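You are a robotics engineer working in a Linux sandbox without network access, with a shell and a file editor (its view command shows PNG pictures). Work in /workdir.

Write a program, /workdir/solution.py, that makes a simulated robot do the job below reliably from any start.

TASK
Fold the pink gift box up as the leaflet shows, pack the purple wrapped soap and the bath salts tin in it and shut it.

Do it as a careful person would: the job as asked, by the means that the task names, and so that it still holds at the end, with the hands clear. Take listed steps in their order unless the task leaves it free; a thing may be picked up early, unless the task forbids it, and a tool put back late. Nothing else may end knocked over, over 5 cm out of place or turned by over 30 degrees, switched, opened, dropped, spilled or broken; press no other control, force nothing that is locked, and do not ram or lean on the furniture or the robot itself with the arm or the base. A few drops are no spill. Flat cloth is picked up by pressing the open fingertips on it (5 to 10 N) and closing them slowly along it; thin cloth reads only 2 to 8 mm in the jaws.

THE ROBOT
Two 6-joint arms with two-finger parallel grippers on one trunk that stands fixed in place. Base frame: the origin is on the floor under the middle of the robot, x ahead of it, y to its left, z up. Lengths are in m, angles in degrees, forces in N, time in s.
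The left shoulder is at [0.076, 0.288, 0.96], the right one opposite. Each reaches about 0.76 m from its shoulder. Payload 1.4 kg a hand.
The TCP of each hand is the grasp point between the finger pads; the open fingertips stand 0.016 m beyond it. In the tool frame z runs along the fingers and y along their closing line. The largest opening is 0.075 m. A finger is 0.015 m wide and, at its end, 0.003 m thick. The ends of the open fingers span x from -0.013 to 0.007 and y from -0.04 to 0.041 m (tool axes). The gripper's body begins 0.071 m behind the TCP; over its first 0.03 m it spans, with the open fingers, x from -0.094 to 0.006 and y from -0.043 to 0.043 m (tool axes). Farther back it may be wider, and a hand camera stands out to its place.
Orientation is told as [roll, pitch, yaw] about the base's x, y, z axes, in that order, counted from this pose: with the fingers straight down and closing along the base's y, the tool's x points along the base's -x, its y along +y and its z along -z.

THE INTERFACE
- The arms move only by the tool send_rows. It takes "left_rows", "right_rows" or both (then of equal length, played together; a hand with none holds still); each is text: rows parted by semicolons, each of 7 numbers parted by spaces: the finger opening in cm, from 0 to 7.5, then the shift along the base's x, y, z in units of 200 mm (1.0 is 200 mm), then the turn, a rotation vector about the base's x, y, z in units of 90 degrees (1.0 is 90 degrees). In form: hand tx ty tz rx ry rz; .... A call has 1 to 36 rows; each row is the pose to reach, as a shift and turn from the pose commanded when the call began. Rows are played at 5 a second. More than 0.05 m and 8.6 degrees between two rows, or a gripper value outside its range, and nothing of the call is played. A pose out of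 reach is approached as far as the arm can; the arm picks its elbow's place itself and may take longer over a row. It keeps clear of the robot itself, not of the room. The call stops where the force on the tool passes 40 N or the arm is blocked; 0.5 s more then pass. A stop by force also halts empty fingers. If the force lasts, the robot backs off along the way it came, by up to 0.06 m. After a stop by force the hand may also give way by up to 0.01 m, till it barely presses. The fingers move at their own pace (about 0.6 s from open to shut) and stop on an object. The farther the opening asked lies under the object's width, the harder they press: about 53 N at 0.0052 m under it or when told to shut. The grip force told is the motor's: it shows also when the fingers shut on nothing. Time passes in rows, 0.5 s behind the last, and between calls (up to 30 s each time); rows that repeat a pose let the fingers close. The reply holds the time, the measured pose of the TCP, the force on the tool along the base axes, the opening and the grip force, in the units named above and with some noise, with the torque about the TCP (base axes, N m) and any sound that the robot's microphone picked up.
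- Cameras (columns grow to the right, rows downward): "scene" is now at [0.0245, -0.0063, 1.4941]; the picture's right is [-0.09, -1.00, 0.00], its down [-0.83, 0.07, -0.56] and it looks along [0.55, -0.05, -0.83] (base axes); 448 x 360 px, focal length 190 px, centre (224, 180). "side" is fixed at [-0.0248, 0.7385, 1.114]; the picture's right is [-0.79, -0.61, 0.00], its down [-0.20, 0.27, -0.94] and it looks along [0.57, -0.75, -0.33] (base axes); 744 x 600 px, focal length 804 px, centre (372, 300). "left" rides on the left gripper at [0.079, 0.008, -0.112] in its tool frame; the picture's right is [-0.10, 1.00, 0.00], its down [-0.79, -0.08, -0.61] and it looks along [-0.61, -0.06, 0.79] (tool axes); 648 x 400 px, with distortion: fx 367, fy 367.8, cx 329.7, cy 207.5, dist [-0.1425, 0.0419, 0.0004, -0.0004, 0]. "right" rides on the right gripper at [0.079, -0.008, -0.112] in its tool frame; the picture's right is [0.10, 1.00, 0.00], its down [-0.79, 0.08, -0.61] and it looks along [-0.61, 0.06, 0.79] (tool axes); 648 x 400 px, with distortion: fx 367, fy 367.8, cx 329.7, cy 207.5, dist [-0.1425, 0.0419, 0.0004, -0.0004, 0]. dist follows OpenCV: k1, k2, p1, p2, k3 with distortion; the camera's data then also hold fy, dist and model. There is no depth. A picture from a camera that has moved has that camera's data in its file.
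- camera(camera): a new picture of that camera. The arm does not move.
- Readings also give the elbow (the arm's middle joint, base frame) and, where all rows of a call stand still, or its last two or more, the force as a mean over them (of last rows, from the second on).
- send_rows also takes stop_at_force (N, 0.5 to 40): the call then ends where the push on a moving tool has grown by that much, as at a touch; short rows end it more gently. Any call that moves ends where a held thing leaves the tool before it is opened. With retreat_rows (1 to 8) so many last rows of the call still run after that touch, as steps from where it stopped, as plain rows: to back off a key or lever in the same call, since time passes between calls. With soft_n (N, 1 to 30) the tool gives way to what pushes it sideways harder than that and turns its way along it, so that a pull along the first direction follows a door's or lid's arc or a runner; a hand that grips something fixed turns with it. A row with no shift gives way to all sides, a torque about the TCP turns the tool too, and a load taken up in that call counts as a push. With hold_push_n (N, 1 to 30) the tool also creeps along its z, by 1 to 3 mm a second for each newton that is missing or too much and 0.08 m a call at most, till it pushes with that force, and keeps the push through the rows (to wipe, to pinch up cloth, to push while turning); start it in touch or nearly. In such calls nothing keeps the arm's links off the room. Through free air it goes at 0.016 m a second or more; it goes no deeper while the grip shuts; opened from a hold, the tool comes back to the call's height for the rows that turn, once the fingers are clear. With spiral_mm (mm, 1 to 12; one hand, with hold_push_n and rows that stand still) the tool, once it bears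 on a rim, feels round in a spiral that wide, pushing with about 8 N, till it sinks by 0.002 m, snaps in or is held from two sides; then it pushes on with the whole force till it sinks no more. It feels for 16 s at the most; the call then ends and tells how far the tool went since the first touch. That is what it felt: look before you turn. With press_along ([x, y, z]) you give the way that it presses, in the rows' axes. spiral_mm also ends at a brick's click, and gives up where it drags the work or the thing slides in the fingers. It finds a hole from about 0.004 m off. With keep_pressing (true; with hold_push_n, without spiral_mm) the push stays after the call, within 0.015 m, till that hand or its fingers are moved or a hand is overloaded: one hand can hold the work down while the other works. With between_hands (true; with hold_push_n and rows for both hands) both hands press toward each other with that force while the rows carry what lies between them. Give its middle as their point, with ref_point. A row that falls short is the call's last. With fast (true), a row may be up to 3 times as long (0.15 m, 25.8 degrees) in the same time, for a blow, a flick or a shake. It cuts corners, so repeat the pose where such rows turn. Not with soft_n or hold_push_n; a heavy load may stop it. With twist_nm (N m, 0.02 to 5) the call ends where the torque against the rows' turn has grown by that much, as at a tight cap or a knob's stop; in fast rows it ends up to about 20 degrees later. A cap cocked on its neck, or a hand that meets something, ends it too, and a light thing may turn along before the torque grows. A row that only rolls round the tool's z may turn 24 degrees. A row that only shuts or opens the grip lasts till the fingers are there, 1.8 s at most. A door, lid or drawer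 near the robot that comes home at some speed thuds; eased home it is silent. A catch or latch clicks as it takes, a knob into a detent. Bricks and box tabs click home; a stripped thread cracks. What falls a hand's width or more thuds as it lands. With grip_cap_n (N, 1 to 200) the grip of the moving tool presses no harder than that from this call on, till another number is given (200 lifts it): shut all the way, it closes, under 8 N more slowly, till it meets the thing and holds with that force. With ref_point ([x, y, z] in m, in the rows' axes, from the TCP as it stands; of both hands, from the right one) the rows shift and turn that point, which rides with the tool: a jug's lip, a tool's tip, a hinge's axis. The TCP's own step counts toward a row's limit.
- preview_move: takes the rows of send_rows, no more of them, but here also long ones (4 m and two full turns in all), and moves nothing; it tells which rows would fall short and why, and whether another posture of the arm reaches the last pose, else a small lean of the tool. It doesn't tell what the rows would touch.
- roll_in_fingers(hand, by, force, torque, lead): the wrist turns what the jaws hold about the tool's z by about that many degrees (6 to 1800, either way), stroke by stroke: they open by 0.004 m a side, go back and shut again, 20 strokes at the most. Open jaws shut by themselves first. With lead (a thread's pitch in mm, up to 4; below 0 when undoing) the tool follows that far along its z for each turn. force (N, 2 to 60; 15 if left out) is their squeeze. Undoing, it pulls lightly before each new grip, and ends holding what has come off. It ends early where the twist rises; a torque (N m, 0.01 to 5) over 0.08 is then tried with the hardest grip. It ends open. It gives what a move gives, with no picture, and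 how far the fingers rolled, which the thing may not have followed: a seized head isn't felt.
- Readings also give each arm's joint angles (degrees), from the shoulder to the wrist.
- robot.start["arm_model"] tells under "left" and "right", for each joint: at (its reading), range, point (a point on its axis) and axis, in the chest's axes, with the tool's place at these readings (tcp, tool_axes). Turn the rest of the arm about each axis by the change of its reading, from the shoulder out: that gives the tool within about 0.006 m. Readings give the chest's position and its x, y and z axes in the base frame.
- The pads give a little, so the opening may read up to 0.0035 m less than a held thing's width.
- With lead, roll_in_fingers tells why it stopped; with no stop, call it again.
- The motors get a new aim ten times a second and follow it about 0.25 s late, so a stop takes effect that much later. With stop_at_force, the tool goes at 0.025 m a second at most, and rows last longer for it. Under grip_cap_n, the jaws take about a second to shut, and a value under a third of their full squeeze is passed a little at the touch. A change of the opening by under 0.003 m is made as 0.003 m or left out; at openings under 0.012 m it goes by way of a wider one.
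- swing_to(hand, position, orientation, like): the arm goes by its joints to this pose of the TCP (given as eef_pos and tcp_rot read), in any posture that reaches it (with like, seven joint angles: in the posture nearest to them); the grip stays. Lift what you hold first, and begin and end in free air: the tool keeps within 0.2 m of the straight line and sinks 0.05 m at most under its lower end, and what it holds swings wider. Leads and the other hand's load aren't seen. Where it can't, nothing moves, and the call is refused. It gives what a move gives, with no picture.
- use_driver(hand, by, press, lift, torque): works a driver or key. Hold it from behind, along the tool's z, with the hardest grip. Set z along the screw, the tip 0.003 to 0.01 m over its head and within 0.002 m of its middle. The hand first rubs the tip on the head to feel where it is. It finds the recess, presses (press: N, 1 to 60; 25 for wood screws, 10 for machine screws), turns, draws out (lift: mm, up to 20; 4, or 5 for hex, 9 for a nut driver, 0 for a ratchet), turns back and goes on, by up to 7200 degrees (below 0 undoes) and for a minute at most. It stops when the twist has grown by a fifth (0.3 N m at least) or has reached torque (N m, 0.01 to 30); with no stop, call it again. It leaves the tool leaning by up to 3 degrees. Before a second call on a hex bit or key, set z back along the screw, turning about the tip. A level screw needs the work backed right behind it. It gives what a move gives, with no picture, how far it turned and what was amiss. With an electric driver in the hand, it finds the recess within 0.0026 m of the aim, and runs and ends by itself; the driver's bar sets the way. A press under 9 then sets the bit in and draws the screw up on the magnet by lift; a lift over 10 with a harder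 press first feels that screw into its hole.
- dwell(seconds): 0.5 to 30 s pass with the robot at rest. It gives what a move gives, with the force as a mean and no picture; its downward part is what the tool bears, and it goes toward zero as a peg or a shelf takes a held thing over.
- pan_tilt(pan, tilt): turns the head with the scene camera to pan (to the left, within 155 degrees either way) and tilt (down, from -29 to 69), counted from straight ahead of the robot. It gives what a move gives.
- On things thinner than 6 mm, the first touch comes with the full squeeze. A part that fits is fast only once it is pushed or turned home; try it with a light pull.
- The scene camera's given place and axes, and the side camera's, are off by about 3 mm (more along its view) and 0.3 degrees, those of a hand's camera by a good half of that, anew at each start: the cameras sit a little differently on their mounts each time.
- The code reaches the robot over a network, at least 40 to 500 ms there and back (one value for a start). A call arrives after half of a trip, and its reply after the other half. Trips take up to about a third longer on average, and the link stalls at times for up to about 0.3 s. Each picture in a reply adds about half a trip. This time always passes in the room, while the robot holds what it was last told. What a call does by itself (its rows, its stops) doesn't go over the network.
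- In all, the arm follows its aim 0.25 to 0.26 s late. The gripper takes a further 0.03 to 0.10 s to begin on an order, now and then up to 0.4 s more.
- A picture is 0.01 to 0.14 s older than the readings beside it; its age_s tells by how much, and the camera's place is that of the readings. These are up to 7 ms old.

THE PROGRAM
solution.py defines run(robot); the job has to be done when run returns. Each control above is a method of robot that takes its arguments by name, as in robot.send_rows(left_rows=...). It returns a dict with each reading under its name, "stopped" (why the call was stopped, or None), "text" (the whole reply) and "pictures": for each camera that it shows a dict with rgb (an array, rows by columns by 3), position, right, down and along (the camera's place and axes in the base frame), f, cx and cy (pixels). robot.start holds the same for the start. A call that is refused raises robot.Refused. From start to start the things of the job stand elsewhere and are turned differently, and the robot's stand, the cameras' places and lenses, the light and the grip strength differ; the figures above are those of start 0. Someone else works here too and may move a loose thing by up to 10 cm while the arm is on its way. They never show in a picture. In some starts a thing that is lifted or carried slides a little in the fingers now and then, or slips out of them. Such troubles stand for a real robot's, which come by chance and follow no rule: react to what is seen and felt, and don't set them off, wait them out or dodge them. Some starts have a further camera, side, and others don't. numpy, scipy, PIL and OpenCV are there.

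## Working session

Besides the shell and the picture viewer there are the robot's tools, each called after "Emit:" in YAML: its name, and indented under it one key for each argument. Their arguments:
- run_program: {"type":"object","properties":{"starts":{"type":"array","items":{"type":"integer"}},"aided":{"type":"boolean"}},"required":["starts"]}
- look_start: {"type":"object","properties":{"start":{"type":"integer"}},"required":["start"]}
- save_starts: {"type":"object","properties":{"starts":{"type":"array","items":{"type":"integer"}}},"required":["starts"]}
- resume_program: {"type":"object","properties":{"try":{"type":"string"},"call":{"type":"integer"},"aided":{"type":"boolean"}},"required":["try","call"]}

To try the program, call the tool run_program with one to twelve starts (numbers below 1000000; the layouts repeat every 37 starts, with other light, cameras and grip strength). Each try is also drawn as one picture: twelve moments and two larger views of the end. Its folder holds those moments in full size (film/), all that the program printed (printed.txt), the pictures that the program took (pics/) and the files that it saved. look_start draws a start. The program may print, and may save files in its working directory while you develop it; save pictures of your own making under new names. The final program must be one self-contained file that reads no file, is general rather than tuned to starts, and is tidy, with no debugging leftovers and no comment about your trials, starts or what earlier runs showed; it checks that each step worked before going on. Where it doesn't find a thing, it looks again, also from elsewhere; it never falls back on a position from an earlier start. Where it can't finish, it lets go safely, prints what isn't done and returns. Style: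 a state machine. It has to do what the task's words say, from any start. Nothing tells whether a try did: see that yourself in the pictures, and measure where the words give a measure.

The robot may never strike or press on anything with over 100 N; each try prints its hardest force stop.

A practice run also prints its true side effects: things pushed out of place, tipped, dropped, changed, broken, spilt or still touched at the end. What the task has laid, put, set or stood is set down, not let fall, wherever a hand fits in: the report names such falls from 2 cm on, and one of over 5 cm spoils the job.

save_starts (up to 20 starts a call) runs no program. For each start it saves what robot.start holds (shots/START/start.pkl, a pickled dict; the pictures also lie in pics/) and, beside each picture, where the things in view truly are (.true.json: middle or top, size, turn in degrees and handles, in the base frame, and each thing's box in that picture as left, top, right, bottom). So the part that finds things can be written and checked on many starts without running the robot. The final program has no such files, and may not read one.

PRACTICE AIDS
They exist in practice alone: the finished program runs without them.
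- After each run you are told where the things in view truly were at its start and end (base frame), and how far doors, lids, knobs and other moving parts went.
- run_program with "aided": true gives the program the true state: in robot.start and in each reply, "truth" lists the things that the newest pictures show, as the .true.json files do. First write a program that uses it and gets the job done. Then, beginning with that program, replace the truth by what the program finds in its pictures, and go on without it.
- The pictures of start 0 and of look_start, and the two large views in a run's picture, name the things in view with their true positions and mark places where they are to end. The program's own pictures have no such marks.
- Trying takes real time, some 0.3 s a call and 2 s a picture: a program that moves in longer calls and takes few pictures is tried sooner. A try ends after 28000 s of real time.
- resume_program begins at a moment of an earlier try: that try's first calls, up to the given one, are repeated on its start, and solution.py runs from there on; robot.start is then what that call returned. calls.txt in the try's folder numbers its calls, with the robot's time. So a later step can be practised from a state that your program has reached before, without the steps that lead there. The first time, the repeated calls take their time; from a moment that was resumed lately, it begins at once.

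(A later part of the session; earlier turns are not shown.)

```bash
cd /workdir; cat src/60_bench.py; sed -n 1,215p src/70_skills.py
```

```text
# ---------------------------------------------------------------- keeping track of the box

WOBBLE = 0.002, 0.5
RANGES = {name: (-6, 120) for name in PANELS}


def convincing(fit):
    return fit.count > 50 and fit.share > 0.6 and not fit.missed


class Bench:
    """The workplace: the arms, the furniture, the box as it was last seen, and the looking that keeps them known."""

    def __init__(self, rig):
        self.rig, self.arms, self.planner = rig, rig.arms, None
        self.box, self.gifts = Box(np.eye(4)), gifts()
        # Hinges that rest on the table or are locked, and the ranges of those that were moved since the last look.
        self.fixed, self.unsure, self.guesses = dict(self.box.angle), {}, []
        self.clicks, self.packed, self.hunted = 0, [], None
        self.random = np.random.default_rng(0)

    def survey(self, pan):
        """Finds the furniture and the box with the head's camera."""
        self.rig.call('pan_tilt', pan=pan, tilt=57)
        view = self.rig.picture()
        table, sure = find_table([view])
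        leaflet, sure_too = find_leaflet([view], table)
        view.hide(leaflet_corners(leaflet), 1)
        tray, _ = find_tray([view], table @ shift((0.18, -0.1, 0)), (0.18, 0.45))
        fit = max((find_box(view, box, table) for box in [self.box, *self.guesses]), key=lambda fit: fit.score)
        if min(sure, sure_too) < 0.4 or fit.count < 40 or fit.share < 0.4:
            raise Setback('the table, the leaflet or the box is not to be seen')
        self.planner, self.box = Planner(self.rig, table, leaflet, tray), self.box.at(fit.box.place)

    def travel(self, arm, pose, opening=None):
        """Takes an arm through free air to a pose."""
        arm.chain, arm.contact = arm.calibrated or arm.chain, TIP
        opening = arm.opening if opening is None else opening
        path = self.planner.path(arm, pose, max(opening, arm.width()), self.box)
        keys = [Key(pose, opening, NONE) for pose in arm.chain.poses(path)]
        if arm.load is not None:
            return arm.go(*keys, step=0.02, carrying=True)
        arm.go(*keys, step=0.04, turn_step=7.5, grip_cap_n=200)
        if arm.adrift and self.planner.free_room(arm, arm.goal[None], opening, self.box)[0] > 0.8:
            arm.swing(pose)

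    def park(self, *arms):
        for arm in arms:
            if steps_in(gap(arm.aim(), HOME[arm.hand]), 0.03, 10) > 1:
                self.travel(arm, HOME[arm.hand])

    def release(self):
        """Sets down what a hand carries, eases off, opens the fingers and backs both hands away from the card."""
        for arm in self.arms.values():
            with contextlib.suppress(Setback):
                if arm.load is not None and arm.width() > 0.03:
                    arm.go(raised(arm.aim(), TABLE + 0.006 - apply(arm.aim(), arm.load)[:, 2].min()), step=0.005, stop_at_force=8)
            arm.load = None
            if self.planner and self.planner.free_room(arm, arm.goal[None], arm.opening, self.box)[0] < 1:
                with contextlib.suppress(Setback):
                    arm.go(Key(arm.pose(), min(arm.width() + 0.015, 0.075), NONE), hold=2, grip_cap_n=200)
                with contextlib.suppress(Setback):
                    arm.go(raised(backed(arm.aim(), 0.04), 0.02), raised(backed(arm.aim(), 0.04), 0.05), step=0.012)

    def clear_hands(self):
        for arm in self.arms.values():
            with contextlib.suppress(Setback):
                self.park(arm)

    def locked(self):
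        """Whether the front wall's tabs have clicked and it stands as it should. From then on it holds the sides too."""
        angle = self.box.angle
        if self.clicks and angle['front wall'] > 83 and abs(angle['wall top'] + angle['inner wall'] - 179) < 15:
            self.fixed.update(zip(FRONT, (89.5, 85, 94)), **dict.fromkeys(FRONT_EARS, 90), **dict.fromkeys(SIDES, 89))
            self.box = self.box.bent(self.fixed)
            return True
        self.clicks = 0
        return False

    def holds(self, gift):
        x, y, _ = np.abs(apply(inv(self.box.place), gift.place[:3, 3]))
        return x < 0.06 and y < 0.045

    def find(self, gift):
        """Looks for a gift where it was, then on the tray, in the box and round these."""
        things, self.hunted = self.planner.things, None
        spots = [place[:3, 3] for place in (gift.place, things['tray'].pose, self.box.place) if place is not None]
        spots += [spots[-2] + d for d in ring(0.12, 5)] + [spots[-1] + d for d in ring(0.17, 5)]
        things.pop(gift.name, None)
        gift.place, views = None, []
        while spots:
            spot = np.r_[spots.pop(0)[:2], TABLE + 0.023]
            plans = [view for arm in self.arms.values() if arm.calibrated for view in self.viewpoints(arm, spot, 0.2, 0.3, 20)]
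            if not plans:
                continue
            views.append(self.take(max(plans, key=lambda view: 3 * self.shows(view, spot) - 0.12 * view.distance)))
            found = gift.find(views[-1:], spot, 0.2)
            if found is not None and self.shows(views[-1], found[:3, 3]) < 0.8 and gift.place is None:
                spots.insert(0, found[:3, 3])
                gift.place = found
            elif found is not None:
                gift.place = found
                self.packed = [other for other in self.gifts if (self.holds(gift) if other is gift else other in self.packed)]
                if gift not in self.packed:
                    things[gift.name] = gift.block()
                return
        raise Setback(f'the {gift.name} is not to be seen')

    def shows(self, view, spot):
        """How well a view shows the surroundings of a spot: from 0 to 1."""
        pixels, depth = view.project(spot + ring(0.045, 12))
        unhidden = self.box.cast(view.pose[:3, 3], view.rays(pixels))[0] * depth < 1
        return np.mean(view.read(view.clear, pixels) * unhidden) * min(1, 0.3 + unit(view.pose[:3, 3] - spot)[2])

    def other(self, arm):
        return self.arms[OTHER[arm.hand]]

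    def hinges(self, free=3.0):
        """How far each hinge may be from the angle that it is believed to have."""
        return {name: 8.0 if name in self.unsure else 0.7 if name in self.fixed else free for name in PANELS}

    def expect(self, angles, *guesses, low=-30, high=30):
        """Notes the angles that hinges should have after a step, and others that they may have if it failed."""
        for name, angle in angles.items():
            self.fixed.pop(name, None)
            self.unsure[name] = max(min(angle + low, self.box.angle[name] - 6), -6), angle + high
        self.box, self.guesses = self.box.bent(angles), [self.box.bent(guess) for guess in guesses]

    def approach(self, arm, pose, opening):
        """Brings a hand near the card, makes sure that the card is still there, and corrects the arm by what it sees."""
        self.travel(arm, pose, opening)
        self.glance(arm)

    def glance(self, arm):
        view = arm.picture()
        fit = refine([view], self.box, 0.0015, self.hinges(1.5), WOBBLE)
        if fit.expected > 40 and fit.share < 0.45:
            raise Setback('the box is not as it was')
        arm.chain = arm.chain.adjusted(0, fit.views[0].pose @ inv(view.pose))
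        self.box = fit.box.bent(self.fixed)

    def viewpoints(self, arm, target, near=0.17, far=0.32, count=40):
        """Postures in free air from which the arm's camera sees a point, and the views from them."""
        draw, n = self.random.uniform, 30 * count
        lean = np.radians(draw(0, 45, n)) * way(draw(0, 360, n))
        R = (Rotation.from_rotvec(np.c_[lean.real, lean.imag, np.zeros(n)]) * Rotation.from_rotvec(draw(0, 2 * np.pi, (n, 1)) * EZ)).as_matrix() @ DOWN
        spot = apply(arm.lens, np.c_[draw(-0.35, 0.35, n), draw(-0.35, -0.05, n), np.ones(n)] * draw(near, far, (n, 1)))
        poses = np.tile(np.eye(4), (n, 1, 1))
        poses[:, :3, :3], poses[:, :3, 3] = R, target - np.einsum('nij,nj->ni', R, spot)
        joints, ease = arm.chain.ease(poses)
        joints = joints[(ease > 0.5) & (poses[:, 2, 3] > TABLE + 0.09)][:3 * count]
        if len(joints):
            joints = joints[self.planner.free_room(arm, joints, 0.075, self.box) > 1.2][:count]
        return [self.view_from(arm, posture) for posture in joints]

    @staticmethod
    def view_from(arm, joints):
        view = copy.copy(arm.sight)
        view.arm, view.joints, view.pose = arm, joints, arm.chain.poses(joints)[0] @ arm.lens
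        view.distance = np.abs(joints - arm.goal) @ [1, 1, 1, 0.5, 0.5, 0.3]
        return view

    def take(self, plan):
        """Takes the picture that a planned view stands for."""
        if plan.distance > 0.01:
            self.travel(plan.arm, plan.arm.chain.poses(plan.joints)[0], 0.0)
        return plan.arm.picture()

    def calibrate(self, arm):
        """Fits the offsets of an arm's joints, its place and its camera's mount to pictures of the box."""
        self.park(self.other(arm))
        seen, tried, values = [], [], np.zeros(18)
        for _ in range(14):
            target = self.box.rim[self.random.integers(len(RIM.point))] * 0.4 + self.box.rim.mean(0) * 0.6
            plans = self.viewpoints(arm, target, *((0.17, 0.32) if seen else (0.27, 0.38)))
            if not plans:
                continue
            plan = max(plans, key=lambda view: min(len(view.edges(self.box, 3).depth), 45 if seen else 999) / 30 - 0.15 * view.distance
                       + min((np.linalg.norm((view.joints - joints) * [2, 2, 2, 1, 1, 0.5]) for joints in tried), default=0))
            tried.append(plan.joints)
            fit = self.register(self.take(plan), 0.03 if len(seen) > 1 else 0.07)
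            if fit.count > 50 and fit.share > 0.65:
                seen.append(fit)
                values, misfits = fit_arm(arm, seen, values, self.box.place[:3, 3])
                if np.sum(misfits < 3) >= 8:
                    arm.calibrated = arm.chain
                    return
        arm.chain, arm.lens = arm.nominal, arm.mount
        raise Setback(f'the {arm.hand} arm could not be calibrated')

    def register(self, view, reach):
        """Fits the pose of a view that may be far off to the box."""
        found = copy.copy(view)
        found.pose = self.box.place @ inv(relocate([view], self.box, reach, 12).place) @ view.pose
        fits = [refine([start], self.box, 1e-5, self.hinges(1.0), (0.02, 4), (30, 20, 12, 8, 5, 3)) for start in (view, found)]
        return max(fits, key=lambda fit: fit.score)

    def look(self):
        """Takes pictures, each from where it tells the most, till the box is known again."""
        arms, views, known = [arm for arm in self.arms.values() if arm.calibrated], [], 0
        for arm in arms:
            arm.chain = arm.calibrated
        wanted = np.r_[np.repeat([0.001, 0.001, 0.007], 1), np.radians([1.5 if name in self.unsure else 4 for name in PANELS])]
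        prior = np.diag(spreads(0.02, self.hinges(), WOBBLE)[:OWN] ** -2.0)
        for attempt in range(6):
            moved = np.isin(RIM.panel, [PANELS.index(name) for name in self.unsure or PANELS])
            plans = [self.view_from(arm, arm.goal) for arm in arms if not views]
            plans += [view for arm in arms for view in self.viewpoints(arm, self.box.rim[moved].mean(0) * 0.6 + self.box.rim.mean(0) * 0.4, count=20)]
            if not plans:
                continue
            gains = [foreseen(view, self.box, WOBBLE) for view in plans]
            doubts = [np.sqrt(np.diag(np.linalg.inv(prior + known + gain))) for gain, _ in gains]
            worth = [np.log(min(count, 130) + 1) - np.log(np.maximum(doubt / wanted, 1)).sum() - 0.12 * view.distance - 0.3 * (view.distance > 0.01)
                     for view, doubt, (_, count) in zip(plans, doubts, gains)]
            views = views[-3:] + [self.take(plans[np.argmax(worth)])]
            known = known * 0.7 + gains[np.argmax(worth)][0]
            fit = self.explain(views)
            if fit.count > 50 and fit.share > 0.6:
                self.box = fit.box.bent({name: angle for name, angle in self.fixed.items() if abs(fit.box.angle[name] - angle) < 12})
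                if (convincing(fit) or attempt > 2) and (max((fit.doubt[name] for name in self.unsure), default=0) < 2.5 or attempt > 1):
                    self.fixed = {name: angle for name, angle in self.fixed.items() if self.box.angle[name] == angle}
                    self.unsure, self.guesses = {}, []
                    return
        raise Setback('the box is lost')

    def explain(self, views):
        """The state of the box that agrees best with the views."""
        def polished(box, slide=0.005):
            return refine(views, box, slide, self.hinges(), WOBBLE)

        def scanned(fit, ranges):
            box = fit.box
            for name in PANELS:
                if name in ranges:
                    box = scan(fit.views, box, name, *ranges[name])
            return max(fit, polished(box), key=lambda fit: fit.score)

        best, moving = None, set().union(*map(family, self.unsure)) if len(self.unsure) < 3 else ()
        for reach, swing in ((0, 0), (0.03, 12), (0.13, 45)):
            for box in [self.box, *(guess.at(self.box.place) for guess in self.guesses)]:
                fit = scanned(polished(relocate(views, box, reach, swing, skip=moving) if reach else box), self.unsure)
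                best = fit if best is None or fit.score > best.score else best
            if best.missed and best.share > 0.5:
                best = scanned(best, {name: RANGES[name] for name in best.missed if name not in ('base', 'wall top')})
            if convincing(best):
                break
        return best


def fit_arm(arm, fits, values, centre):
    """Sets the arm's calibration by the fitted poses of its views; gives the values and each view's misfit."""
    def use(x):
        arm.chain = arm.nominal.adjusted(x[:6], shift(x[12:15]) @ about(centre, x[15:]))
        arm.lens = frame(turn(x[9:12]), x[6:9]) @ arm.mount

    def misfits(x):
        use(x)
        return np.einsum('nij,nj->ni', weights, [gap(fit.views[0].pose, pose) for fit, pose in zip(fits, arm.chain.poses(joints) @ arm.lens)])

    joints, prior = np.array([fit.views[0].joints for fit in fits]), np.repeat([0.05, 0.05, 0.002, 0.005, 0.012, 0.015], 3)
    unmodelled = np.diag(np.repeat([0.0008, 0.003], 3) ** 2)
    weights = np.array([np.linalg.inv(np.linalg.cholesky(fit.covariance[OWN:, OWN:] + unmodelled)) for fit in fits])
    values = least_squares(lambda x: np.r_[misfits(x).ravel(), x / prior], values, loss='soft_l1', f_scale=2, x_scale=prior).x
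    return values, np.sqrt(np.mean(misfits(values) ** 2, 1))
# ---------------------------------------------------------------- holding and moving the box
# A skill gives plans: the ways of its worker and its holder, then those of later steps that should suit the same place.
# An option o has a flip (which finger is the inner one), a tilt along its crease and a place y (mm) on it.

FLIPS = (1, -1)
TILTS = (-30, -15, 0, 15, 30)


def astride(H, o, plane, point, at=TIP):
    """The tool in a plane that stands on the crease H, with its point at on point (mm outward + 1j mm upward)."""
    F, tilt = bend(plane)[:3, :3], way(o.tilt)
    z, y = -(tilt.real * F[:, 0] + tilt.imag * F[:, 1]), o.flip * F[:, 2]
    R = H[:3, :3] @ np.array([np.cross(y, z), y, z]).T
    return frame(R, apply(H, np.array([point.real, o.y, point.imag]) * MM) - R @ at)


def inner_tip(o, opening):
    return TIP + EY * o.flip * opening / 2


def tip_at(R, point):
    return frame(R, point - R @ TIP)


@functools.cache
def postures():
    return [(lean, turn(np.radians(lean) * np.array([d.real, d.imag, 0])) @ turn(EZ * roll) @ DOWN)
            for lean in (0, 14, 28, 40, 52) for d in way(np.arange(16 if lean else 1) * 22.5) for roll in np.arange(12) * np.pi / 6]


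def fingertip_options():
    """Orientations, in the box's frame, for pushing with the shut fingertips."""
    return [SimpleNamespace(R=R, cost=lean / 300) for lean, R in postures()]


def side_options(sides, places, tilts=(-40, -20, 0, 20, 40)):
    """Grips on side walls. Places and tilts count toward the lid."""
    options = choices(side=sides, flip=FLIPS, tilt=tilts, y=places)
    for o in options:
        o.cost, rearward = abs(o.tilt) / 200, CREASES[o.side][1, 1]
        o.tilt, o.y = o.tilt * rearward, o.y * rearward
    return options


def on_side(box, o):
    return astride(box.hinge(o.side), o, box.angle[o.side], 30 * way(box.angle[o.side]))


def side_ways(options, boxes):
    """Ways to grip a side and keep it while the box passes through these states."""
    def trace(o):
        poses = [on_side(box, o) for box in boxes]
        o.support = apply(poses[0], TIP)
        return [backed(poses[0], 0.045), *poses]

    return Ways(options, trace, [boxes[0], *boxes], 0.026, touch=SIDES)


def take_hold(bench, o, pose_on, opening=0.028):
    bench.approach(o.arm, backed(pose_on(bench.box, o), 0.045), opening)
    o.arm.go(pose_on(bench.box, o), step=0.012, hold=1)
    o.arm.settle(1, 0.0015)
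    o.arm.go(Key(opening=0.0), hold=3)


def let_go(arm, opening=0.022):
    arm.go(Key(opening=opening, push=NONE), hold=2)
    arm.go(backed(arm.aim(), 0.05), step=0.015)


def servo(rig, goals, trims, rounds=3, within=0.003):
    """Moves arms to their keys, and trims their pushes till their fingertips are there."""
    for _ in range(rounds):
        rig.move({arm: [key._replace(push=key.push + trims[arm])] for arm, key in goals.items()}, step=0.004)
        if max(np.linalg.norm(arm.miss()) for arm in goals) < within:
            break
        for arm in goals:
            trims[arm] = np.clip(trims[arm] + arm.miss() * [120, 120, 300], -4, 4)


class Carry:
    """Slides the box over the table, by a side wall or, while it is flat, under the open fingertips."""

    @staticmethod
    def pressing(box, o):
        R = box.place[:3, :3] @ turn(EZ * np.radians(o.roll)) @ turn(EY * np.radians(o.lean)) @ DOWN
        return tip_at(R, box.point(0, 0, 1.5))

    def grips(self, box):
        sides = [name for name in SIDES if box.angle[name] > 60]
        if sides:
            return side_ways(side_options(sides, (0,)), [box])

        def trace(o):
            o.side, o.cost, o.support = None, abs(o.lean) / 150, box.point(0, 0, 0)
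            return [self.pressing(box, o)]

        return Ways(choices(roll=range(0, 360, 30), lean=(-40, -20, 0, 20, 40)), trace, [box], 0.075, touch=('base',))

    def do(self, bench, o):
        arm = o.arm
        if o.side:
            take_hold(bench, o, on_side)
            pose = arm.aim()
            arm.go(*(raised(move @ pose, 0.003) for move in o.moves), o.moves[-1] @ pose, step=0.015, turn_step=3.5, carrying=True)
            let_go(arm)
        else:
            bench.approach(arm, raised(self.pressing(bench.box, o), 0.06), 0.075)
            pose = self.pressing(bench.box, o)
            arm.go(raised(pose, 0.01), step=0.015)
            arm.go(pose, Key(push=-9 * EZ), step=0.004)
            drags = np.diff([apply(move @ pose, TIP) for move in o.moves], axis=0)
            arm.go(*(Key(move @ pose, push=-9 * EZ + 3 * drag / (np.linalg.norm(drag) + 0.003))
                     for move, drag in zip(o.moves[1:], drags)), step=0.012, turn_step=2.5, hold=1)
            bench.box = bench.box.at(shift(-arm.miss() * [1, 1, 0]) @ bench.box.place)
            arm.go(Key(arm.pose(), push=-4 * EZ), Key(push=NONE), raised(arm.pose(), 0.07), step=0.015)
        bench.box = bench.box.at(o.moves[-1] @ bench.box.place)


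# ---------------------------------------------------------------- folding

class Stroke:
    """Pins the card with one fingertip and bends a flap with the other.

    A flap springs back by about half, so each stroke takes it further than the last. While it lies low it is
    pinched between its edge and its crease, and turns with the hand. Once it is steep it is swept over.
    """
    # Length of the flap, places along it, and how far it must go over in order to rest where it should.
    FLAPS = {'side': (51.2, (-30, 0, 30), 137), 'wing': (43.4, (-12, 0, 12), 166), 'flap': (42.4, (-20, 0, 20), 108)}
    PATIENCE, STEEP, PIN = 12, 38, 22

    def __init__(self, name):
        self.name, self.label = name, f'fold the {name}'
        self.length, self.places, self.top = self.FLAPS[name.split()[-1]]

    def pinch(self, start, most):
        span = ((self.length - 1.5j) * way(start + 3)).real
        return [(start + 3 + lean, lean, span + 4 - 0.22 * lean, 4 - 0.22 * lean) for lean in np.linspace(-3, most, 8)]

    def sweep(self, start, most):
        """The flap's edge sticks to the pad till it stands upright. Then it slides, and at last the fingertip bears on its back."""
        def edge(angle):
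            return (self.length - 1.5j) * way(angle) + behind - 1.5j

        def sticking(angle):
            return np.degrees(np.angle(edge(angle)) - np.arcsin(min(1, bite / abs(edge(angle)))))

        behind, path = min(52, 67.5 - self.length * way(start).real), []
        bite = (edge(start) * way(2.4)).imag
        for angle in np.linspace(start, self.top, int(max(self.top - start, 0) / 5) + 2):
            lean = max(sticking(min(angle, 90)), min(most, angle - 80))
            opening = (edge(angle) * way(-lean)).real
            if angle > 100 and opening < 7:
                break
            if angle > 90 + lean:
                opening = (behind * way(angle).imag + 1.5 + 1.5 * way(angle).real) / way(angle - lean).imag
            path.append((angle, lean, opening, behind))
        return path

    def path(self, box, most):
        """The flap's angle, the hand's lean, its opening (mm) and how far the pin is behind the crease (mm)."""
        start = box.angle[self.name]
        return self.pinch(start, most) if start < self.STEEP else self.sweep(start, most)

    def key(self, box, o, lean, opening, behind, height=0):
        return Key(astride(box.hinge(self.name), o, 90 + lean, -behind + (1.5 + height) * 1j, inner_tip(o, opening * MM)), opening * MM)

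    def opened(self, box, o, height=0):
        """The open hand astride the flap."""
        _, lean, opening, behind = self.path(box, o.most)[0]
        wide = min(74.5, opening + 15)
        return self.key(box, o, lean, wide, behind + (wide - opening) * 0.55, height)

    def hovering(self, box, o):
        return self.opened(box, o, 30 + self.length * way(box.angle[self.name]).imag)

    def ways(self, box):
        paths = {most: self.path(box, most) for most in (28, 35, 42, 48)}
        reach = max(path[-1][0] for path in paths.values())

        def trace(o):
            path = paths[o.most]
            o.cost = abs(o.tilt) / (60 if path[0][0] < 5 else 150) + abs(o.y) / 500 + o.most / 1000 + (reach - path[-1][0]) / 60
            o.support = apply(box.hinge(self.name), np.array([-path[0][3] - 5, o.y, 0]) * MM)
            return [self.hovering(box, o).pose, *(self.key(box, o, *path[i][1:]).pose for i in (0, len(path) // 2, -1))]

        return Ways(choices(flip=FLIPS, tilt=TILTS, y=self.places, most=paths), trace, [box] * 4, 0.065,
                    skip=family(self.name) | {parent(self.name)}, press=self.PIN)

    def plans(self, bench):
        box = bench.box
        later = [box.bent({self.name: 45})] if box.angle[self.name] < self.STEEP else []
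        return [[self.ways(state)] for state in (box, *later)]

    def seize(self, box, o, push):
        """Gets a low flap's edge against the pad. The outer fingertip must stay on the table, but lightly enough to slide."""
        arm, H, share = o.arm, box.hinge(self.name), 0.3
        _, lean, opening, behind = self.path(box, o.most)[0]
        for _ in range(4):
            arm.go(self.opened(box, o, 8)._replace(push=NONE), step=0.015, hold=1)
            arm.settle(1, 0.002)
            arm.contact = inner_tip(o, (1 - 2 * share) * opening * MM)
            arm.go(self.opened(box, o), Key(push=-14 * EZ), step=0.004)
            level = lean - np.degrees(gap(arm.pose(), arm.aim())[3:] @ H[:3, 1])
            NOTE('down', self, o, box)
            arm.go(self.key(box, o, level, opening + 3.3, behind + 3.3)._replace(push=push), hold=1)
            NOTE('near', self, o, box)
            arm.go(self.key(box, o, level, opening, behind), hold=2)
            NOTE('squeeze', self, o, box)
            if arm.grip() > 3:
                return
            beyond = apply(inv(H) @ arm.pose(), inner_tip(o, -arm.width()))[0] / MM - (opening - behind)
            share += 0.13 if beyond < 1 else -0.13
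            arm.go(Key(push=NONE), self.key(box, o, level, opening, behind, 8))
        raise Setback(f'the {self.name} has not been seized')
```

```bash
cd /workdir; sed -n 215,450p src/70_skills.py; cat src/80_job.py
```

```text
        raise Setback(f'the {self.name} has not been seized')

    def do(self, bench, o):
        arm = o.arm
        bench.approach(arm, *self.hovering(bench.box, o)[:2])
        box = bench.box
        path, pin = self.path(box, o.most), -self.PIN * EZ - 4 * box.hinge(self.name)[:3, 0]
        (start, *first), (top, lean, opening, behind) = path[0], path[-1]
        bench.expect({self.name: max(start, 0.62 * (top - 13))}, high=20)
        if start < self.STEEP:
            self.seize(box, o, pin)
        else:
            arm.go(self.opened(box, o, 8), step=0.015, hold=1)
            arm.settle(1, 0.002)
            arm.contact = inner_tip(o, 0.04)
            arm.go(self.opened(box, o), Key(push=-14 * EZ), self.key(box, o, *first)._replace(push=pin), step=0.004)
            NOTE('down', self, o, box)
        arm.contact = inner_tip(o, np.mean(path, 0)[2] * MM)
        arm.go(*(self.key(box, o, *step[1:]) for step in path[1:]), step=0.02, turn_step=8, hold=2)
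        NOTE(f'top {top:.0f}', self, o, box)
        bench.rig.wait(15 if top > 96 else 5)
        back = np.linspace((lean, opening, behind), (min(lean, 12), min(first[1] + 15, 74), max(behind, 6)), 7)[1:]
        arm.go(*(self.key(box, o, *step) for step in back), Key(push=NONE), self.key(box, o, *back[-1], 70))


class Ear:
    """One hand holds the opposite side while the other turns an ear in."""
    PATIENCE = 4

    def __init__(self, name, top):
        self.name, self.top, self.label = name, top, f'fold the {name}'

    def on_ear(self, box, o, angle=None):
        angle = box.angle[self.name] if angle is None else angle
        return astride(box.hinge(self.name), o, angle, 38 * way(angle))

    def plans(self, bench):
        box, up = bench.box, np.sign(bench.box.hinge(self.name)[2, 1])
        angles = np.linspace(box.angle[self.name], self.top, 6)

        def trace(o):
            o.cost = abs(o.tilt * up - 85) / 100
            poses = [self.on_ear(box, o, angle) for angle in angles]
            return [backed(poses[0], 0.045), *poses]

        worker = Ways(choices(flip=FLIPS, tilt=up * np.array([55, 65, 75, 85, 95, 105, 115]), y=[3 * up]), trace, [box] * 7, 0.02,
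                      skip=(self.name, parent(self.name)))
        opposite = [side for side in SIDES if side != parent(self.name)]
        return [[worker, side_ways(side_options(opposite, (-25, 0, 20)), [box])]]

    def do(self, bench, o, holder):
        take_hold(bench, holder, on_side)
        take_hold(bench, o, self.on_ear, 0.024)
        box, rest = bench.box, 0.55 * self.top
        bench.expect({self.name: rest}, high=20)
        o.arm.go(*(self.on_ear(box, o, angle) for angle in np.linspace(box.angle[self.name], self.top, 30)[1:]), hold=1)
        bench.rig.wait(15)
        o.arm.go(*(self.on_ear(box, o, angle) for angle in np.linspace(self.top, rest, 12)[1:]))
        let_go(o.arm, 0.02)
        let_go(holder.arm)


class RollFront:
    """Raises the front wall and rolls it over the ears, in one sweep of a fingertip."""
    label, PATIENCE = 'roll the front wall in', 4
    ROLLED = dict(zip(FRONT, (90, 73, 105)))

    def __init__(self):
        # The inner fingertip's place (mm), the hand's plane, its opening (mm) and its push, all round the front crease.
        self.under = [(135 + 40j, 55, 0, 0), (115 + 14j, 55, 0, 0), (88 + 8j, 55, 0, 0)]
        self.up = [((90 - 3j) * way(a), 55 + 35 * max(0, a - 30) / 60, 0, 2.2j * way(a)) for a in range(15, 91, 15)]
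        self.over = [(51.1j + 6.7 * way(90 + a / 2) + (36 - 3j) * way(90 + a), 90, opening, 5j * way(90 + a))
                     for a, opening in zip(range(15, 151, 15), (20, 40, 55, 55, 55, 55, 55, 51, 43, 33))]

    @staticmethod
    def key(H, o, point, plane, opening, push):
        pose = astride(H, o, plane, point, inner_tip(o, (opening + 3) * MM))
        return Key(pose, opening * MM, H[:3, :3] @ [np.real(push), 0, np.imag(push)])

    def plans(self, bench):
        box = bench.box
        sweep = [self.under[0], self.under[2], self.up[2], self.up[5], self.over[3], self.over[6], (-10 + 16j, 90, 7, 0)]

        def trace(o):
            o.cost = abs(o.tilt) / 100 + abs(o.y) / 200
            return [self.key(box.hinge('front wall'), o, *step).pose for step in sweep]

        worker = Ways(choices(flip=FLIPS, tilt=TILTS, y=(-30, -15, 0, 15, 30)), trace, [box] * len(sweep), 0.045,
                      skip=(*FRONT, *FRONT_EARS, 'base'))
        upright = box.bent(dict.fromkeys(SIDES, 89))
        states = [box, upright.bent({'base': 10}), upright.bent({**dict.fromkeys(FRONT_EARS, 90), 'front wall': 90, 'wall top': 90, 'inner wall': 0})]
        return [[worker, side_ways(side_options(SIDES, (0, 10, 20)), states)]]

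    def do(self, bench, o, holder):
        arm, other = o.arm, holder.arm
        take_hold(bench, holder, on_side)
        bench.box = bench.box.bent({holder.side: 89})
        other.go(Key(on_side(bench.box, holder), push=-2 * EZ), step=0.005)
        bench.approach(arm, self.key(bench.box.hinge('front wall'), o, 150 + 60j, 55, 0, 0).pose, 0.0)
        box, level, held = bench.box, other.aim(), other.pose()
        bench.expect({**self.ROLLED, **dict.fromkeys(FRONT_EARS + SIDES, 88)}, dict(zip(FRONT, (51, 46, 61))), dict(zip(FRONT, (45, 5, 5))),
                     dict.fromkeys(FRONT, 0), low=-10, high=10)

        def keys(steps):
            moved = other.pose() @ inv(held) @ box.place
            H = box.at(lying(*moved[:2, 3], heading(moved))).hinge('front wall')
            return [self.key(H, o, *step) for step in steps]

        under = keys(self.under)
        other.go(box.bent({'base': 10}).frames['base'] @ inv(box.frames['base']) @ level, turn_step=3, hold=1)
        arm.go(*under, step=0.012)
        other.go(level, Key(push=-10 * EZ), turn_step=3)
        arm.go(*keys(self.up), step=0.008)
        arm.go(*keys(self.over[:6]), step=0.008, hold=1)
        down = 5
        for point, plane, opening, _ in self.over[6:]:
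            for _ in range(5):
                arm.go(*keys([(point, plane, opening, -1j * down)]), step=0.008, hold=1)
                if arm.miss()[2] > -0.004:
                    break
                down = min(down + 3, 18)
            down = min(down, 8)
        arm.go(*keys([(-10 + 16j, 90, 7, -4j)]), step=0.004)
        arm.go(Key(opening=0.0, push=NONE), hold=4)
        let_go(arm, 0.03)
        let_go(other)
        moved = other.pose() @ shift(EZ * 0.05) @ inv(held) @ box.place
        bench.box = bench.box.at(lying(*moved[:2, 3], heading(moved)))


class LockFront:
    """Squeezes the rolled wall till its tabs find their slots, then presses them home."""
    label, PATIENCE = 'click the front wall home', 5

    @staticmethod
    def pose(box, o, point):
        return astride(box.hinge('front wall'), o, 90, point)

    def plans(self, bench):
        def trace(o):
            o.cost, o.support = abs(o.tilt) / 50, bench.box.point(0, -67, 0)
            return [self.pose(bench.box, o, -4 + height * 1j) for height in (90, 55, 12)]

        return [[Ways(choices(flip=FLIPS, tilt=TILTS, y=[0]), trace, [bench.box] * 3, 0.03, skip=FRONT + FRONT_EARS)]]

    def do(self, bench, o):
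        arm, rig = o.arm, bench.rig
        bench.approach(arm, self.pose(bench.box, o, -4 + 90j), 0.036)
        pose, rig.heard = functools.partial(self.pose, bench.box, o), ''
        bench.expect(dict.fromkeys(FRONT, 90), RollFront.ROLLED, dict(zip(FRONT, (51, 46, 61))), low=-20, high=20)
        arm.go(pose(-4 + 60j), pose(-4 + 12j), step=0.012, hold=1)
        arm.settle()
        for force in (15, 25):
            arm.go(Key(opening=0.0), hold=8, grip_cap_n=force)
            arm.go(Key(push=-10 * EZ), hold=2)
            arm.go(Key(push=NONE), Key(opening=0.024), hold=2)
        arm.go(pose(-4 + 70j), Key(opening=0.0), hold=3, step=0.015, grip_cap_n=200)
        arm.go(pose(-5 + 60j), hold=1)
        arm.settle()
        arm.go(pose(-5 + 54j), step=0.003)
        for force in (10, 18, 26):
            arm.go(Key(push=-force * EZ), hold=2)
        arm.go(Key(push=NONE), pose(-5 + 100j))
        bench.clicks += rig.heard.count('click')


class RaiseBack:
    """Folds the back wall up by pinning the lid and tipping the rest over onto it. The lid stays flat for its own folds."""
    label, PATIENCE = 'fold the back wall up', 4

    @staticmethod
    def tipped(box, angle):
        return box.bent({'base': angle, 'back wall': 0, 'lid': 0})

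    def pushing(self, box, o, angle, off=0):
        R = box.place[:3, :3] @ turn(-EX * np.radians(0.4 * angle)) @ o.R
        return tip_at(R, self.tipped(box, angle).behind('front wall', 0, -107.5, off))

    @staticmethod
    def pinning(box, o, height=0):
        return tip_at(box.place[:3, :3] @ o.R, box.point(0, 200, 1.5 + height, 'lid'))

    def plans(self, bench):
        box = bench.box
        angles = np.linspace(box.angle['base'] + box.angle['back wall'], 90, 5)

        def pin(o):
            o.support = box.point(0, 200, 0)
            return [self.pinning(box, o, 60), self.pinning(self.tipped(box, 90), o)]

        worker = Ways(fingertip_options(), lambda o: [self.pushing(box, o, angles[0], 25), *(self.pushing(box, o, a) for a in angles)],
                      [self.tipped(box, a) for a in (angles[0], *angles)], 0.0, touch=FRONT)
        return [[worker, Ways(fingertip_options()[::2], pin, [box, self.tipped(box, 90)], 0.0, touch=('lid',))]]

    def do(self, bench, o, holder):
        arm, other = o.arm, holder.arm
        bench.approach(other, self.pinning(bench.box, holder, 60), 0.0)
        box = bench.box
        start = box.angle['base'] + box.angle['back wall']
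        states = [box.bent({'back wall': box.angle['back wall'] * t, 'lid': box.angle['lid'] * t}) for t in (1, 0.7, 0.4, 0)]
        other.go(self.pinning(box, holder, 8), step=0.02)
        other.go(*(self.pinning(state, holder) for state in states), Key(push=-15 * EZ), step=0.005)
        bench.box = self.tipped(box, start)
        bench.approach(arm, self.pushing(box, o, start, 25), 0.0)
        box = bench.box
        bench.fixed['back wall'] = 0
        bench.expect({'base': 50, 'lid': 1}, {'base': 0, 'back wall': 40, 'lid': 3}, low=-20, high=20)

        def key(angle):
            return Key(self.pushing(box, o, angle), push=self.tipped(box, angle).frames['base'][:3, 1] * (1 + 5 * angle / 90))

        arm.go(*(key(angle) for angle in np.linspace(start, 90, 10)), step=0.01)
        servo(bench.rig, {arm: key(91)}, {arm: NONE}, 5)
        bench.rig.wait(25)
        arm.go(*(Key(self.pushing(box, o, angle), push=NONE) for angle in (80, 65, 50, 40)), self.pushing(box, o, 40, 30), step=0.01)
        other.go(Key(push=NONE), self.pinning(box, holder, 60), step=0.02)


class SetDown:
    """Stands the tipped box on its base again."""
    label, PATIENCE = 'stand the box on its base', 3

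    @staticmethod
    def states(box, count):
        return [box.bent({'base': box.angle['base'] * (1 - t), 'back wall': box.angle['base'] * t}) for t in np.linspace(0, 1, count)]

    def plans(self, bench):
        return [[side_ways(side_options(SIDES, (-20, 0), (-45, -35, -25, -15)), self.states(bench.box, 3))]]

    def do(self, bench, o):
        take_hold(bench, o, on_side)
        states = self.states(bench.box, 8)
        bench.fixed['base'], bench.box = 0, states[-1]
        bench.expect({name: bench.box.angle[name] for name in ('back wall', 'lid')}, states[0].angle, low=-20, high=10)
        o.arm.go(*(on_side(state, o) for state in states[1:]), turn_step=3, hold=1)
        let_go(o.arm)
# ---------------------------------------------------------------- the state machine

class Job:
    """Each state is a method that returns the next state."""

    def __init__(self, robot):
        self.bench = Bench(Rig(robot))
        self.tries, self.met = collections.Counter(), set()
        self.skills, self.skill, self.picks, self.leg = [], None, None, None
        self.legs = self.setbacks = self.surveys = 0

    def run(self):
        state = self.start
        while state:
            try:
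                state = state()
            except Setback as setback:
                print(f'Setback: {setback}')
                self.setbacks += 1
                state = self.give_up if self.setbacks > 30 else self.survey if state in (self.start, self.survey, self.look) else self.recover

    def start(self):
        for arm in self.bench.arms.values():
            arm.swing(HOME[arm.hand])
        return self.survey

    def survey(self):
        bench = self.bench
        self.surveys += 1
        if self.surveys > 8:
            return self.give_up
        if bench.planner:
            bench.clear_hands()
        bench.survey((4, -12, 18)[(self.surveys - 1) % 3])
        if not any(arm.calibrated for arm in bench.arms.values()):
            bench.calibrate(bench.arms['left' if bench.box.place[1, 3] > 0 else 'right'])
        return self.look

    def look(self):
        self.bench.look()
        if self.bench.hunted:
            self.bench.find(self.bench.hunted)
        return self.choose

    def folded(self, name, good, enough, patience):
        """Whether a fold will do: it should rest at good, but after some tries or once it has done so, enough is enough."""
        angle = self.bench.box.angle[name]
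        if angle >= good or angle >= enough and (name in self.met or self.tries[f'fold the {name}'] >= patience):
            self.met.add(name)
            return True
        return False

    def open_steps(self):
        """The skills that would further the first step of the leaflet that is not done."""
        bench, angle = self.bench, self.bench.box.angle
        if not bench.locked():
            if angle['front wall'] > 80 and angle['wall top'] + angle['inner wall'] > 150:
                return [LockFront()]
            return ([Stroke(name) for name in SIDES if not self.folded(name, 76, 55, 8)]
                    or [Ear(name, 108) for name in FRONT_EARS if not self.folded(name, 48, 38, 2)]
                    + [Ear(name, 160) for name in BACK_EARS if not self.folded(name, 83, 62, 2)]
                    or [RollFront()])
        on_lid = ([Stroke(name) for name in WINGS if not self.folded(name, 87, 80, 9)]
                  or [Stroke(name) for name in ['flap'] if not self.folded(name, 50, 40, 8)])
        if on_lid:
            return on_lid if angle['base'] > 25 else [RaiseBack()]
        if angle['base'] > 10:
            return [SetDown()]
        loose = [gift for gift in bench.gifts if gift not in bench.packed]
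        for gift in loose:
            if gift.place is None:
                bench.find(gift)
        if loose:
            packs = [Pack(gift) for gift in loose]
            return [pack for pack in packs if any(o.cost < 0.9 for o in pack.takes(bench))][:1] or [Pull(loose[0])]
        return [] if angle['back wall'] > 80 and angle['lid'] > 82 else [Shut()]

    def choose(self):
        bench = self.bench
        self.skills = self.open_steps()
        if not self.skills:
            return self.finish
        skills = [skill for skill in self.skills if self.tries[skill.label] < skill.PATIENCE]
        if not skills:
            return self.give_up
        skills = [skill for skill in skills if self.skill and skill.label == self.skill.label] or skills
        rated = []
        for skill in skills:
            plans = skill.plans(bench)
            bests = [bench.planner.best(roles) for roles in plans]
            rated.append((sum(min(cost, 9) for cost, _ in bests), bests[0][1], skill, plans))
        rated.sort(key=lambda entry: entry[0])
        cost, self.picks, self.skill, plans = rated[0]
        if cost > 0.5 * sum(map(len, plans)) and not isinstance(self.skill, Pull) and self.legs < (2 if self.picks else 6):
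            grips = Carry().grips(bench.box)
            for later, (cost, _, skill, plans) in enumerate(rated):
                self.leg = bench.planner.station(bench.box, plans, grips, min(cost, 6) - 0.1) if not (later and self.picks) else None
                if self.leg:
                    self.skill = skill
                    return self.carry
        if not self.picks:
            self.tries[self.skill.label] += 1
            raise Setback(f'no way to {self.skill.label}')
        return self.work

    def prepare(self, arms):
        """Calibrates the arms that are new to the work and parks the idle one. Tells whether the plan still holds."""
        new = [arm for arm in arms if not arm.calibrated]
        for arm in new:
            self.bench.calibrate(arm)
        self.bench.park(*(arm for arm in self.bench.arms.values() if arm is not arms[-1]))
        return not new

    def carry(self):
        if not self.prepare([self.leg.arm]):
            return self.choose
        self.legs += 1
        Carry().do(self.bench, self.leg)
        return self.look

    def work(self):
        if not self.prepare([o.arm for o in self.picks]):
            return self.choose
        self.legs = 0
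        self.tries[self.skill.label] += 1
        self.skill.do(self.bench, *self.picks)
        return self.look

    def recover(self):
        self.bench.release()
        return self.look

    def finish(self):
        self.bench.clear_hands()
        self.bench.rig.wait(20)
        self.bench.look()
        if self.open_steps():
            return self.choose
        self.bench.clear_hands()
        print('The box is folded, packed and shut.')

    def give_up(self):
        self.bench.release()
        self.bench.clear_hands()
        print('Not done:', ', '.join(skill.label for skill in self.skills) or 'finding the box', 'and all that follows.')


def run(robot):
    Job(robot).run()
```

```bash
cd /workdir; cat src/90_dev.py dev/build.py; python3 dev/build.py state=067:28 until=ear moves=0; ls runs | tail -5; ls
```

```text
# ================================================================ development hooks
import base64, io, pickle, time, zlib, traceback, os
CONFIG = {}
#CONFIG#
DEV = SimpleNamespace(out=None, calls=0, truth={}, t=0, pics=0, job=None, cpu=0, views=[])
def P(*a):
    if DEV.out is None: DEV.out = open('out.txt', 'w')
    print(f'[{DEV.calls} t{DEV.t:.0f} c{time.process_time() - DEV.cpu:.0f}]', *a, file=DEV.out, flush=True)
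def fm(v): return ','.join(str(int(round(x))) for x in v)
def short(n): return n.replace('pink gift box ', '').replace('lid wing', 'wing').replace('lid flap', 'flap')
def ab(k): return ''.join(w[0] for w in k.split()) if ' ' in k else k
def angles(A): return ' '.join(f'{ab(k)}={v:.0f}' for k, v in A.items() if abs(v) > 1.5)
def true_box():
    t = DEV.truth.get('pink gift box')
    if not t: return ''
    A = {short(k): v['now'] for k, v in DEV.truth.items() if k.startswith('pink gift box ') and 'now' in v}
    return f"{fm(np.array(t['centre']) * 1000)} yaw {t['yaw']:.1f} tilt {t.get('tilt', 0):.0f} " + angles({k: A[k] for k in PANELS if k in A})
def est_box(box): return f"{fm(box.point(0, 0, 0, 'base') * 1000)} yaw {wrapped(heading(box.place)):.1f} " + angles(box.angle)

def tru(name): return next((v['now'] for k, v in DEV.truth.items() if short(k) == name), 0)
def NOTE(s, skill, o, box):
    if not DEV.truth or not CONFIG.get('notes', 1): return
    arm = o.arm; H = box.hinge(skill.name); R = H[:3, :3].T; z = -(R @ arm.pose()[:3, 2]); a = tru(skill.name)
    tips = [apply(inv(H) @ arm.pose(), inner_tip(o, m * arm.width())) * 1000 for m in (1, -1)]
    P(f'   {s:7} a={a:5.1f} lean {np.degrees(np.arctan2(-z[0], z[2])):5.1f} w {arm.width() * 1000:.1f} g {arm.grip()} pin {fm(tips[0])} out {fm(tips[1])}',
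      'card', fm(R @ (DEV.truth['pink gift box']['centre'] - box.point(0, 0, 0, 'base')) * 1000), 'F', fm(R @ arm.rig.reading[arm.hand + '_force']), 'cmd', fm([np.linalg.norm(gap(arm.commanded, arm.read())[:3]) * 1000]))
_call = Rig.call
def call(self, name, **k):
    try: r = _call(self, name, **k)
    except Setback as e: P('REFUSED', name, e); raise
    DEV.calls += 1; DEV.t = r.get('time', DEV.t)
    for t in r.get('truth') or []: DEV.truth[t['name']] = t
    if name == 'camera' and CONFIG.get('pics', 1):
        for c, p in r['pictures'].items(): cv2.imwrite(f'my_{DEV.calls:04d}_{c}.jpg', p['rgb'][..., ::-1], [cv2.IMWRITE_JPEG_QUALITY, 92])
    if r.get('stopped'): P('  stopped:', r['stopped'][:90])
    if 'heard' in r['text']: P('  ', re.findall('heard:.*', r['text']))
    if 'out of reach' in r['text']: P('   out of reach')
    return r
Rig.call = call

_move = Rig.move
def move(self, keys, **k):
    f = sys._getframe(1)
    while f.f_code.co_name in ('go', 'move'): f = f.f_back
    try: _move(self, keys, **k)
    finally:
        if CONFIG.get('moves', 1) and f.f_code.co_name not in ('travel',):
            for a in keys:
                P(f"    {f.f_code.co_name}:{f.f_lineno} {a.hand[0]} miss {fm(a.miss() * 1000)} w {a.width() * 1000:.1f} push {fm(a.push)} F {fm(self.reading[a.hand + '_force'])}",
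                  true_box() if CONFIG.get('moves', 1) > 1 else '')
import sys
Rig.move = move

def traced(cls, name, before=None, after=None):
    old = getattr(cls, name)
    def new(self, *a, **k):
        if before: before(self, *a, **k)
        r = old(self, *a, **k)
        if after: after(self, r, *a, **k)
        return r
    new.__name__ = name
    setattr(cls, name, new)

def light(view):
    v = copy.copy(view); v.__dict__.pop('odds', None); v.__dict__.pop('arm', None)
    return dict(pose=v.pose, f=v.f, centre=v.centre, size=v.size, clear=cv2.imencode('.png', v.clear)[1], jpg=cv2.imencode('.jpg', v.rgb[..., ::-1], [cv2.IMWRITE_JPEG_QUALITY, 96])[1])
def keep(kind, bench, views, **more):
    if CONFIG.get('pics', 1):
        pickle.dump(dict(views=[light(v) for v in views], place=bench.box.place, angle=bench.box.angle, fixed=bench.fixed, unsure=bench.unsure,
                         guesses=[g.angle for g in bench.guesses], truth=DEV.truth, **more), open(f'v_{DEV.calls:04d}_{kind}.pkl', 'wb'))
def fit_text(f): return f'n {f.count}/{f.expected} share {f.share:.2f} score {f.score:.0f} missed {[ab(m) for m in f.missed]}'
def explained(b, f, views):
    P('  explain', len(views), fit_text(f), '|', est_box(f.box))
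    keep('look', b, views, fit=(f.box.place, f.box.angle, [v.pose for v in f.views]))
traced(Bench, 'explain', None, explained)
traced(Bench, 'look', None, lambda b, r: (P('SEEN ', est_box(b.box)), P('TRUE ', true_box())))
traced(Bench, 'register', None, lambda b, f, v, reach: (P('  register', fit_text(f), fm(gap(f.views[0].pose, v.pose) * np.repeat([1000, 57.3], 3))),
                                                      keep('reg', b, [v], fit=(f.box.place, f.box.angle, [u.pose for u in f.views]))))
traced(Bench, 'survey', None, lambda b, r, pan: P('SURVEY', est_box(b.box), '| true', true_box(), '| edge', fm(b.planner.edge[:2, 3] * 1000),
       {k: fm(t.pose[:3, 3] * 1000) for k, t in b.planner.things.items()}))
traced(Bench, 'find', None, lambda b, r, g: P('FOUND', g.name, fm(g.place[:3, 3] * 1000), round(heading(g.place)), 'packed' * (g in b.packed),
       '| true', [(fm(np.array(t['centre']) * 1000), t.get('yaw')) for k, t in DEV.truth.items() if k == g.name]))
_fit_arm = fit_arm
def fit_arm(arm, fits, values, centre):
    v, m = _fit_arm(arm, fits, values, centre)
    P('  cal', arm.hand, np.degrees(v[:6]).round(1), 'moved', fm(v[12:15] * 1000), np.degrees(v[15:]).round(1), 'misfit', m.round(1)); return v, m
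_refine = refine
def refine(views, box, *a):
    f = _refine(views, box, *a)
    if sys._getframe(1).f_code.co_name == 'glance':
        P('  glance', fit_text(f), 'view', (gap(f.views[0].pose, views[0].pose) * np.repeat([1000, 57.3], 3)).round(1), 'box', fm(gap(f.box.place, box.place)[:2] * 1000))
        keep('glance', DEV.job.bench, views, fit=(f.box.place, f.box.angle, [u.pose for u in f.views]))
    return f
def option(o): return o.arm.hand + ' ' + ' '.join(f'{k}={v:.2f}' if isinstance(v, float) else f'{k}={v}' for k, v in vars(o).items() if np.isscalar(v))
def chose(j, r):
    if r.__name__ == 'carry': P('== CARRY for', j.skill.label, option(j.leg), '->', est_box(j.bench.box.at(j.leg.moves[-1] @ j.bench.box.place))[:24])
    elif r.__name__ == 'work': P('== WORK', j.skill.label, ' | '.join(map(option, j.picks)))
    else: P('==', r.__name__)

class Saver(pickle.Pickler):
    def persistent_id(self, o):
        if o is DEV.job.bench.rig.robot: return 'robot'
        if isinstance(o, type) and globals().get(o.__name__) is o and o.__module__ == Box.__module__: return 'class ' + o.__name__
        if callable(o) and getattr(o, '__name__', '') == '<lambda>': return 'tint %d' % [g.tint for g in DEV.job.bench.gifts].index(o)
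        if isinstance(o, np.ndarray) and o.size > 200000 and (o.ndim == 3 or o.dtype == np.float32): return 'none'
        if o is DEV.job.bench.rig.reading: return 'reading'
class Loader(pickle.Unpickler):
    def persistent_load(self, k):
        return {'robot': DEV.robot, 'none': None, 'reading': DEV.robot.start}[k] if ' ' not in k else globals()[k[6:]] if k[0] == 'c' else gifts()[int(k[5:])].tint
class Stop(BaseException): pass
def choosing(j):
    if CONFIG.get('save', 1):
        b = io.BytesIO(); Saver(b).dump((j, DEV.calls, DEV.truth)); open(f'state_{DEV.calls:04d}.bin', 'wb').write(zlib.compress(b.getvalue()))
    if any(s.label.endswith(w) for w in CONFIG.get('until', []) for s in j.open_steps()) or DEV.t > CONFIG.get('time', 1e9) + DEV.t0: raise Stop
traced(Job, 'choose', choosing, chose)
_print = print
def print(*a, **k):
    if 'file' not in k: P('PRINT', *a)
    _print(*a, **k)

def run(robot):
    DEV.cpu, DEV.robot, DEV.t0 = time.process_time(), robot, robot.start.get('time', 0)
    try:
        if 'state' in CONFIG:
            DEV.job, DEV.calls, DEV.truth = Loader(io.BytesIO(zlib.decompress(base64.b64decode(CONFIG['state'])))).load()
            DEV.job.start = DEV.job.choose
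            exec(CONFIG.get('patch', ''), globals(), dict(job=DEV.job, bench=DEV.job.bench))
        else:
            for t in robot.start.get('truth') or []: DEV.truth[t['name']] = t
            DEV.job = Job(robot)
        DEV.job.run()
    except Stop: P('STOP')
    except Exception: P('CRASH', traceback.format_exc()); _print('CRASH', traceback.format_exc()[-300:])
    P('END', true_box(), dict(DEV.job.tries), 'setbacks', DEV.job.setbacks)
"""build.py [final] [key=value ...] [state=run/state_N.bin]"""
import sys, glob, base64, ast
final = 'final' in sys.argv[1:]
text = '\n\n'.join(open(f).read().strip('\n') + '\n' for f in sorted(glob.glob('/workdir/src/[1-8]*.py')))
if not final:
    cfg, extra = {}, ''
    for a in sys.argv[1:]:
        k, v = a.split('=', 1)
        if k == 'state':
            r, n = v.split(':'); v = base64.b64encode(open(glob.glob(f'/workdir/runs/{r}_*/state_{int(n):04d}.bin')[0], 'rb').read()).decode()
        elif k == 'until': v = v.split(',')
        elif k == 'extra': extra = open(f'/workdir/dev/{v}.py').read()
        elif k != "patch": v = eval(v)
        cfg[k] = v
    text += open('/workdir/src/90_dev.py').read().replace('#CONFIG#', f'CONFIG = {cfg!r}') + extra
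compile(text, 'solution.py', 'exec'); open('/workdir/solution.py', 'w').write(text); print(len(text.splitlines()), 'lines')
2320 lines
073_start2
074_start2
075_start2
076_start2
077_start2
dev
pics
runs
shots
solution.py
src
start0
view
```

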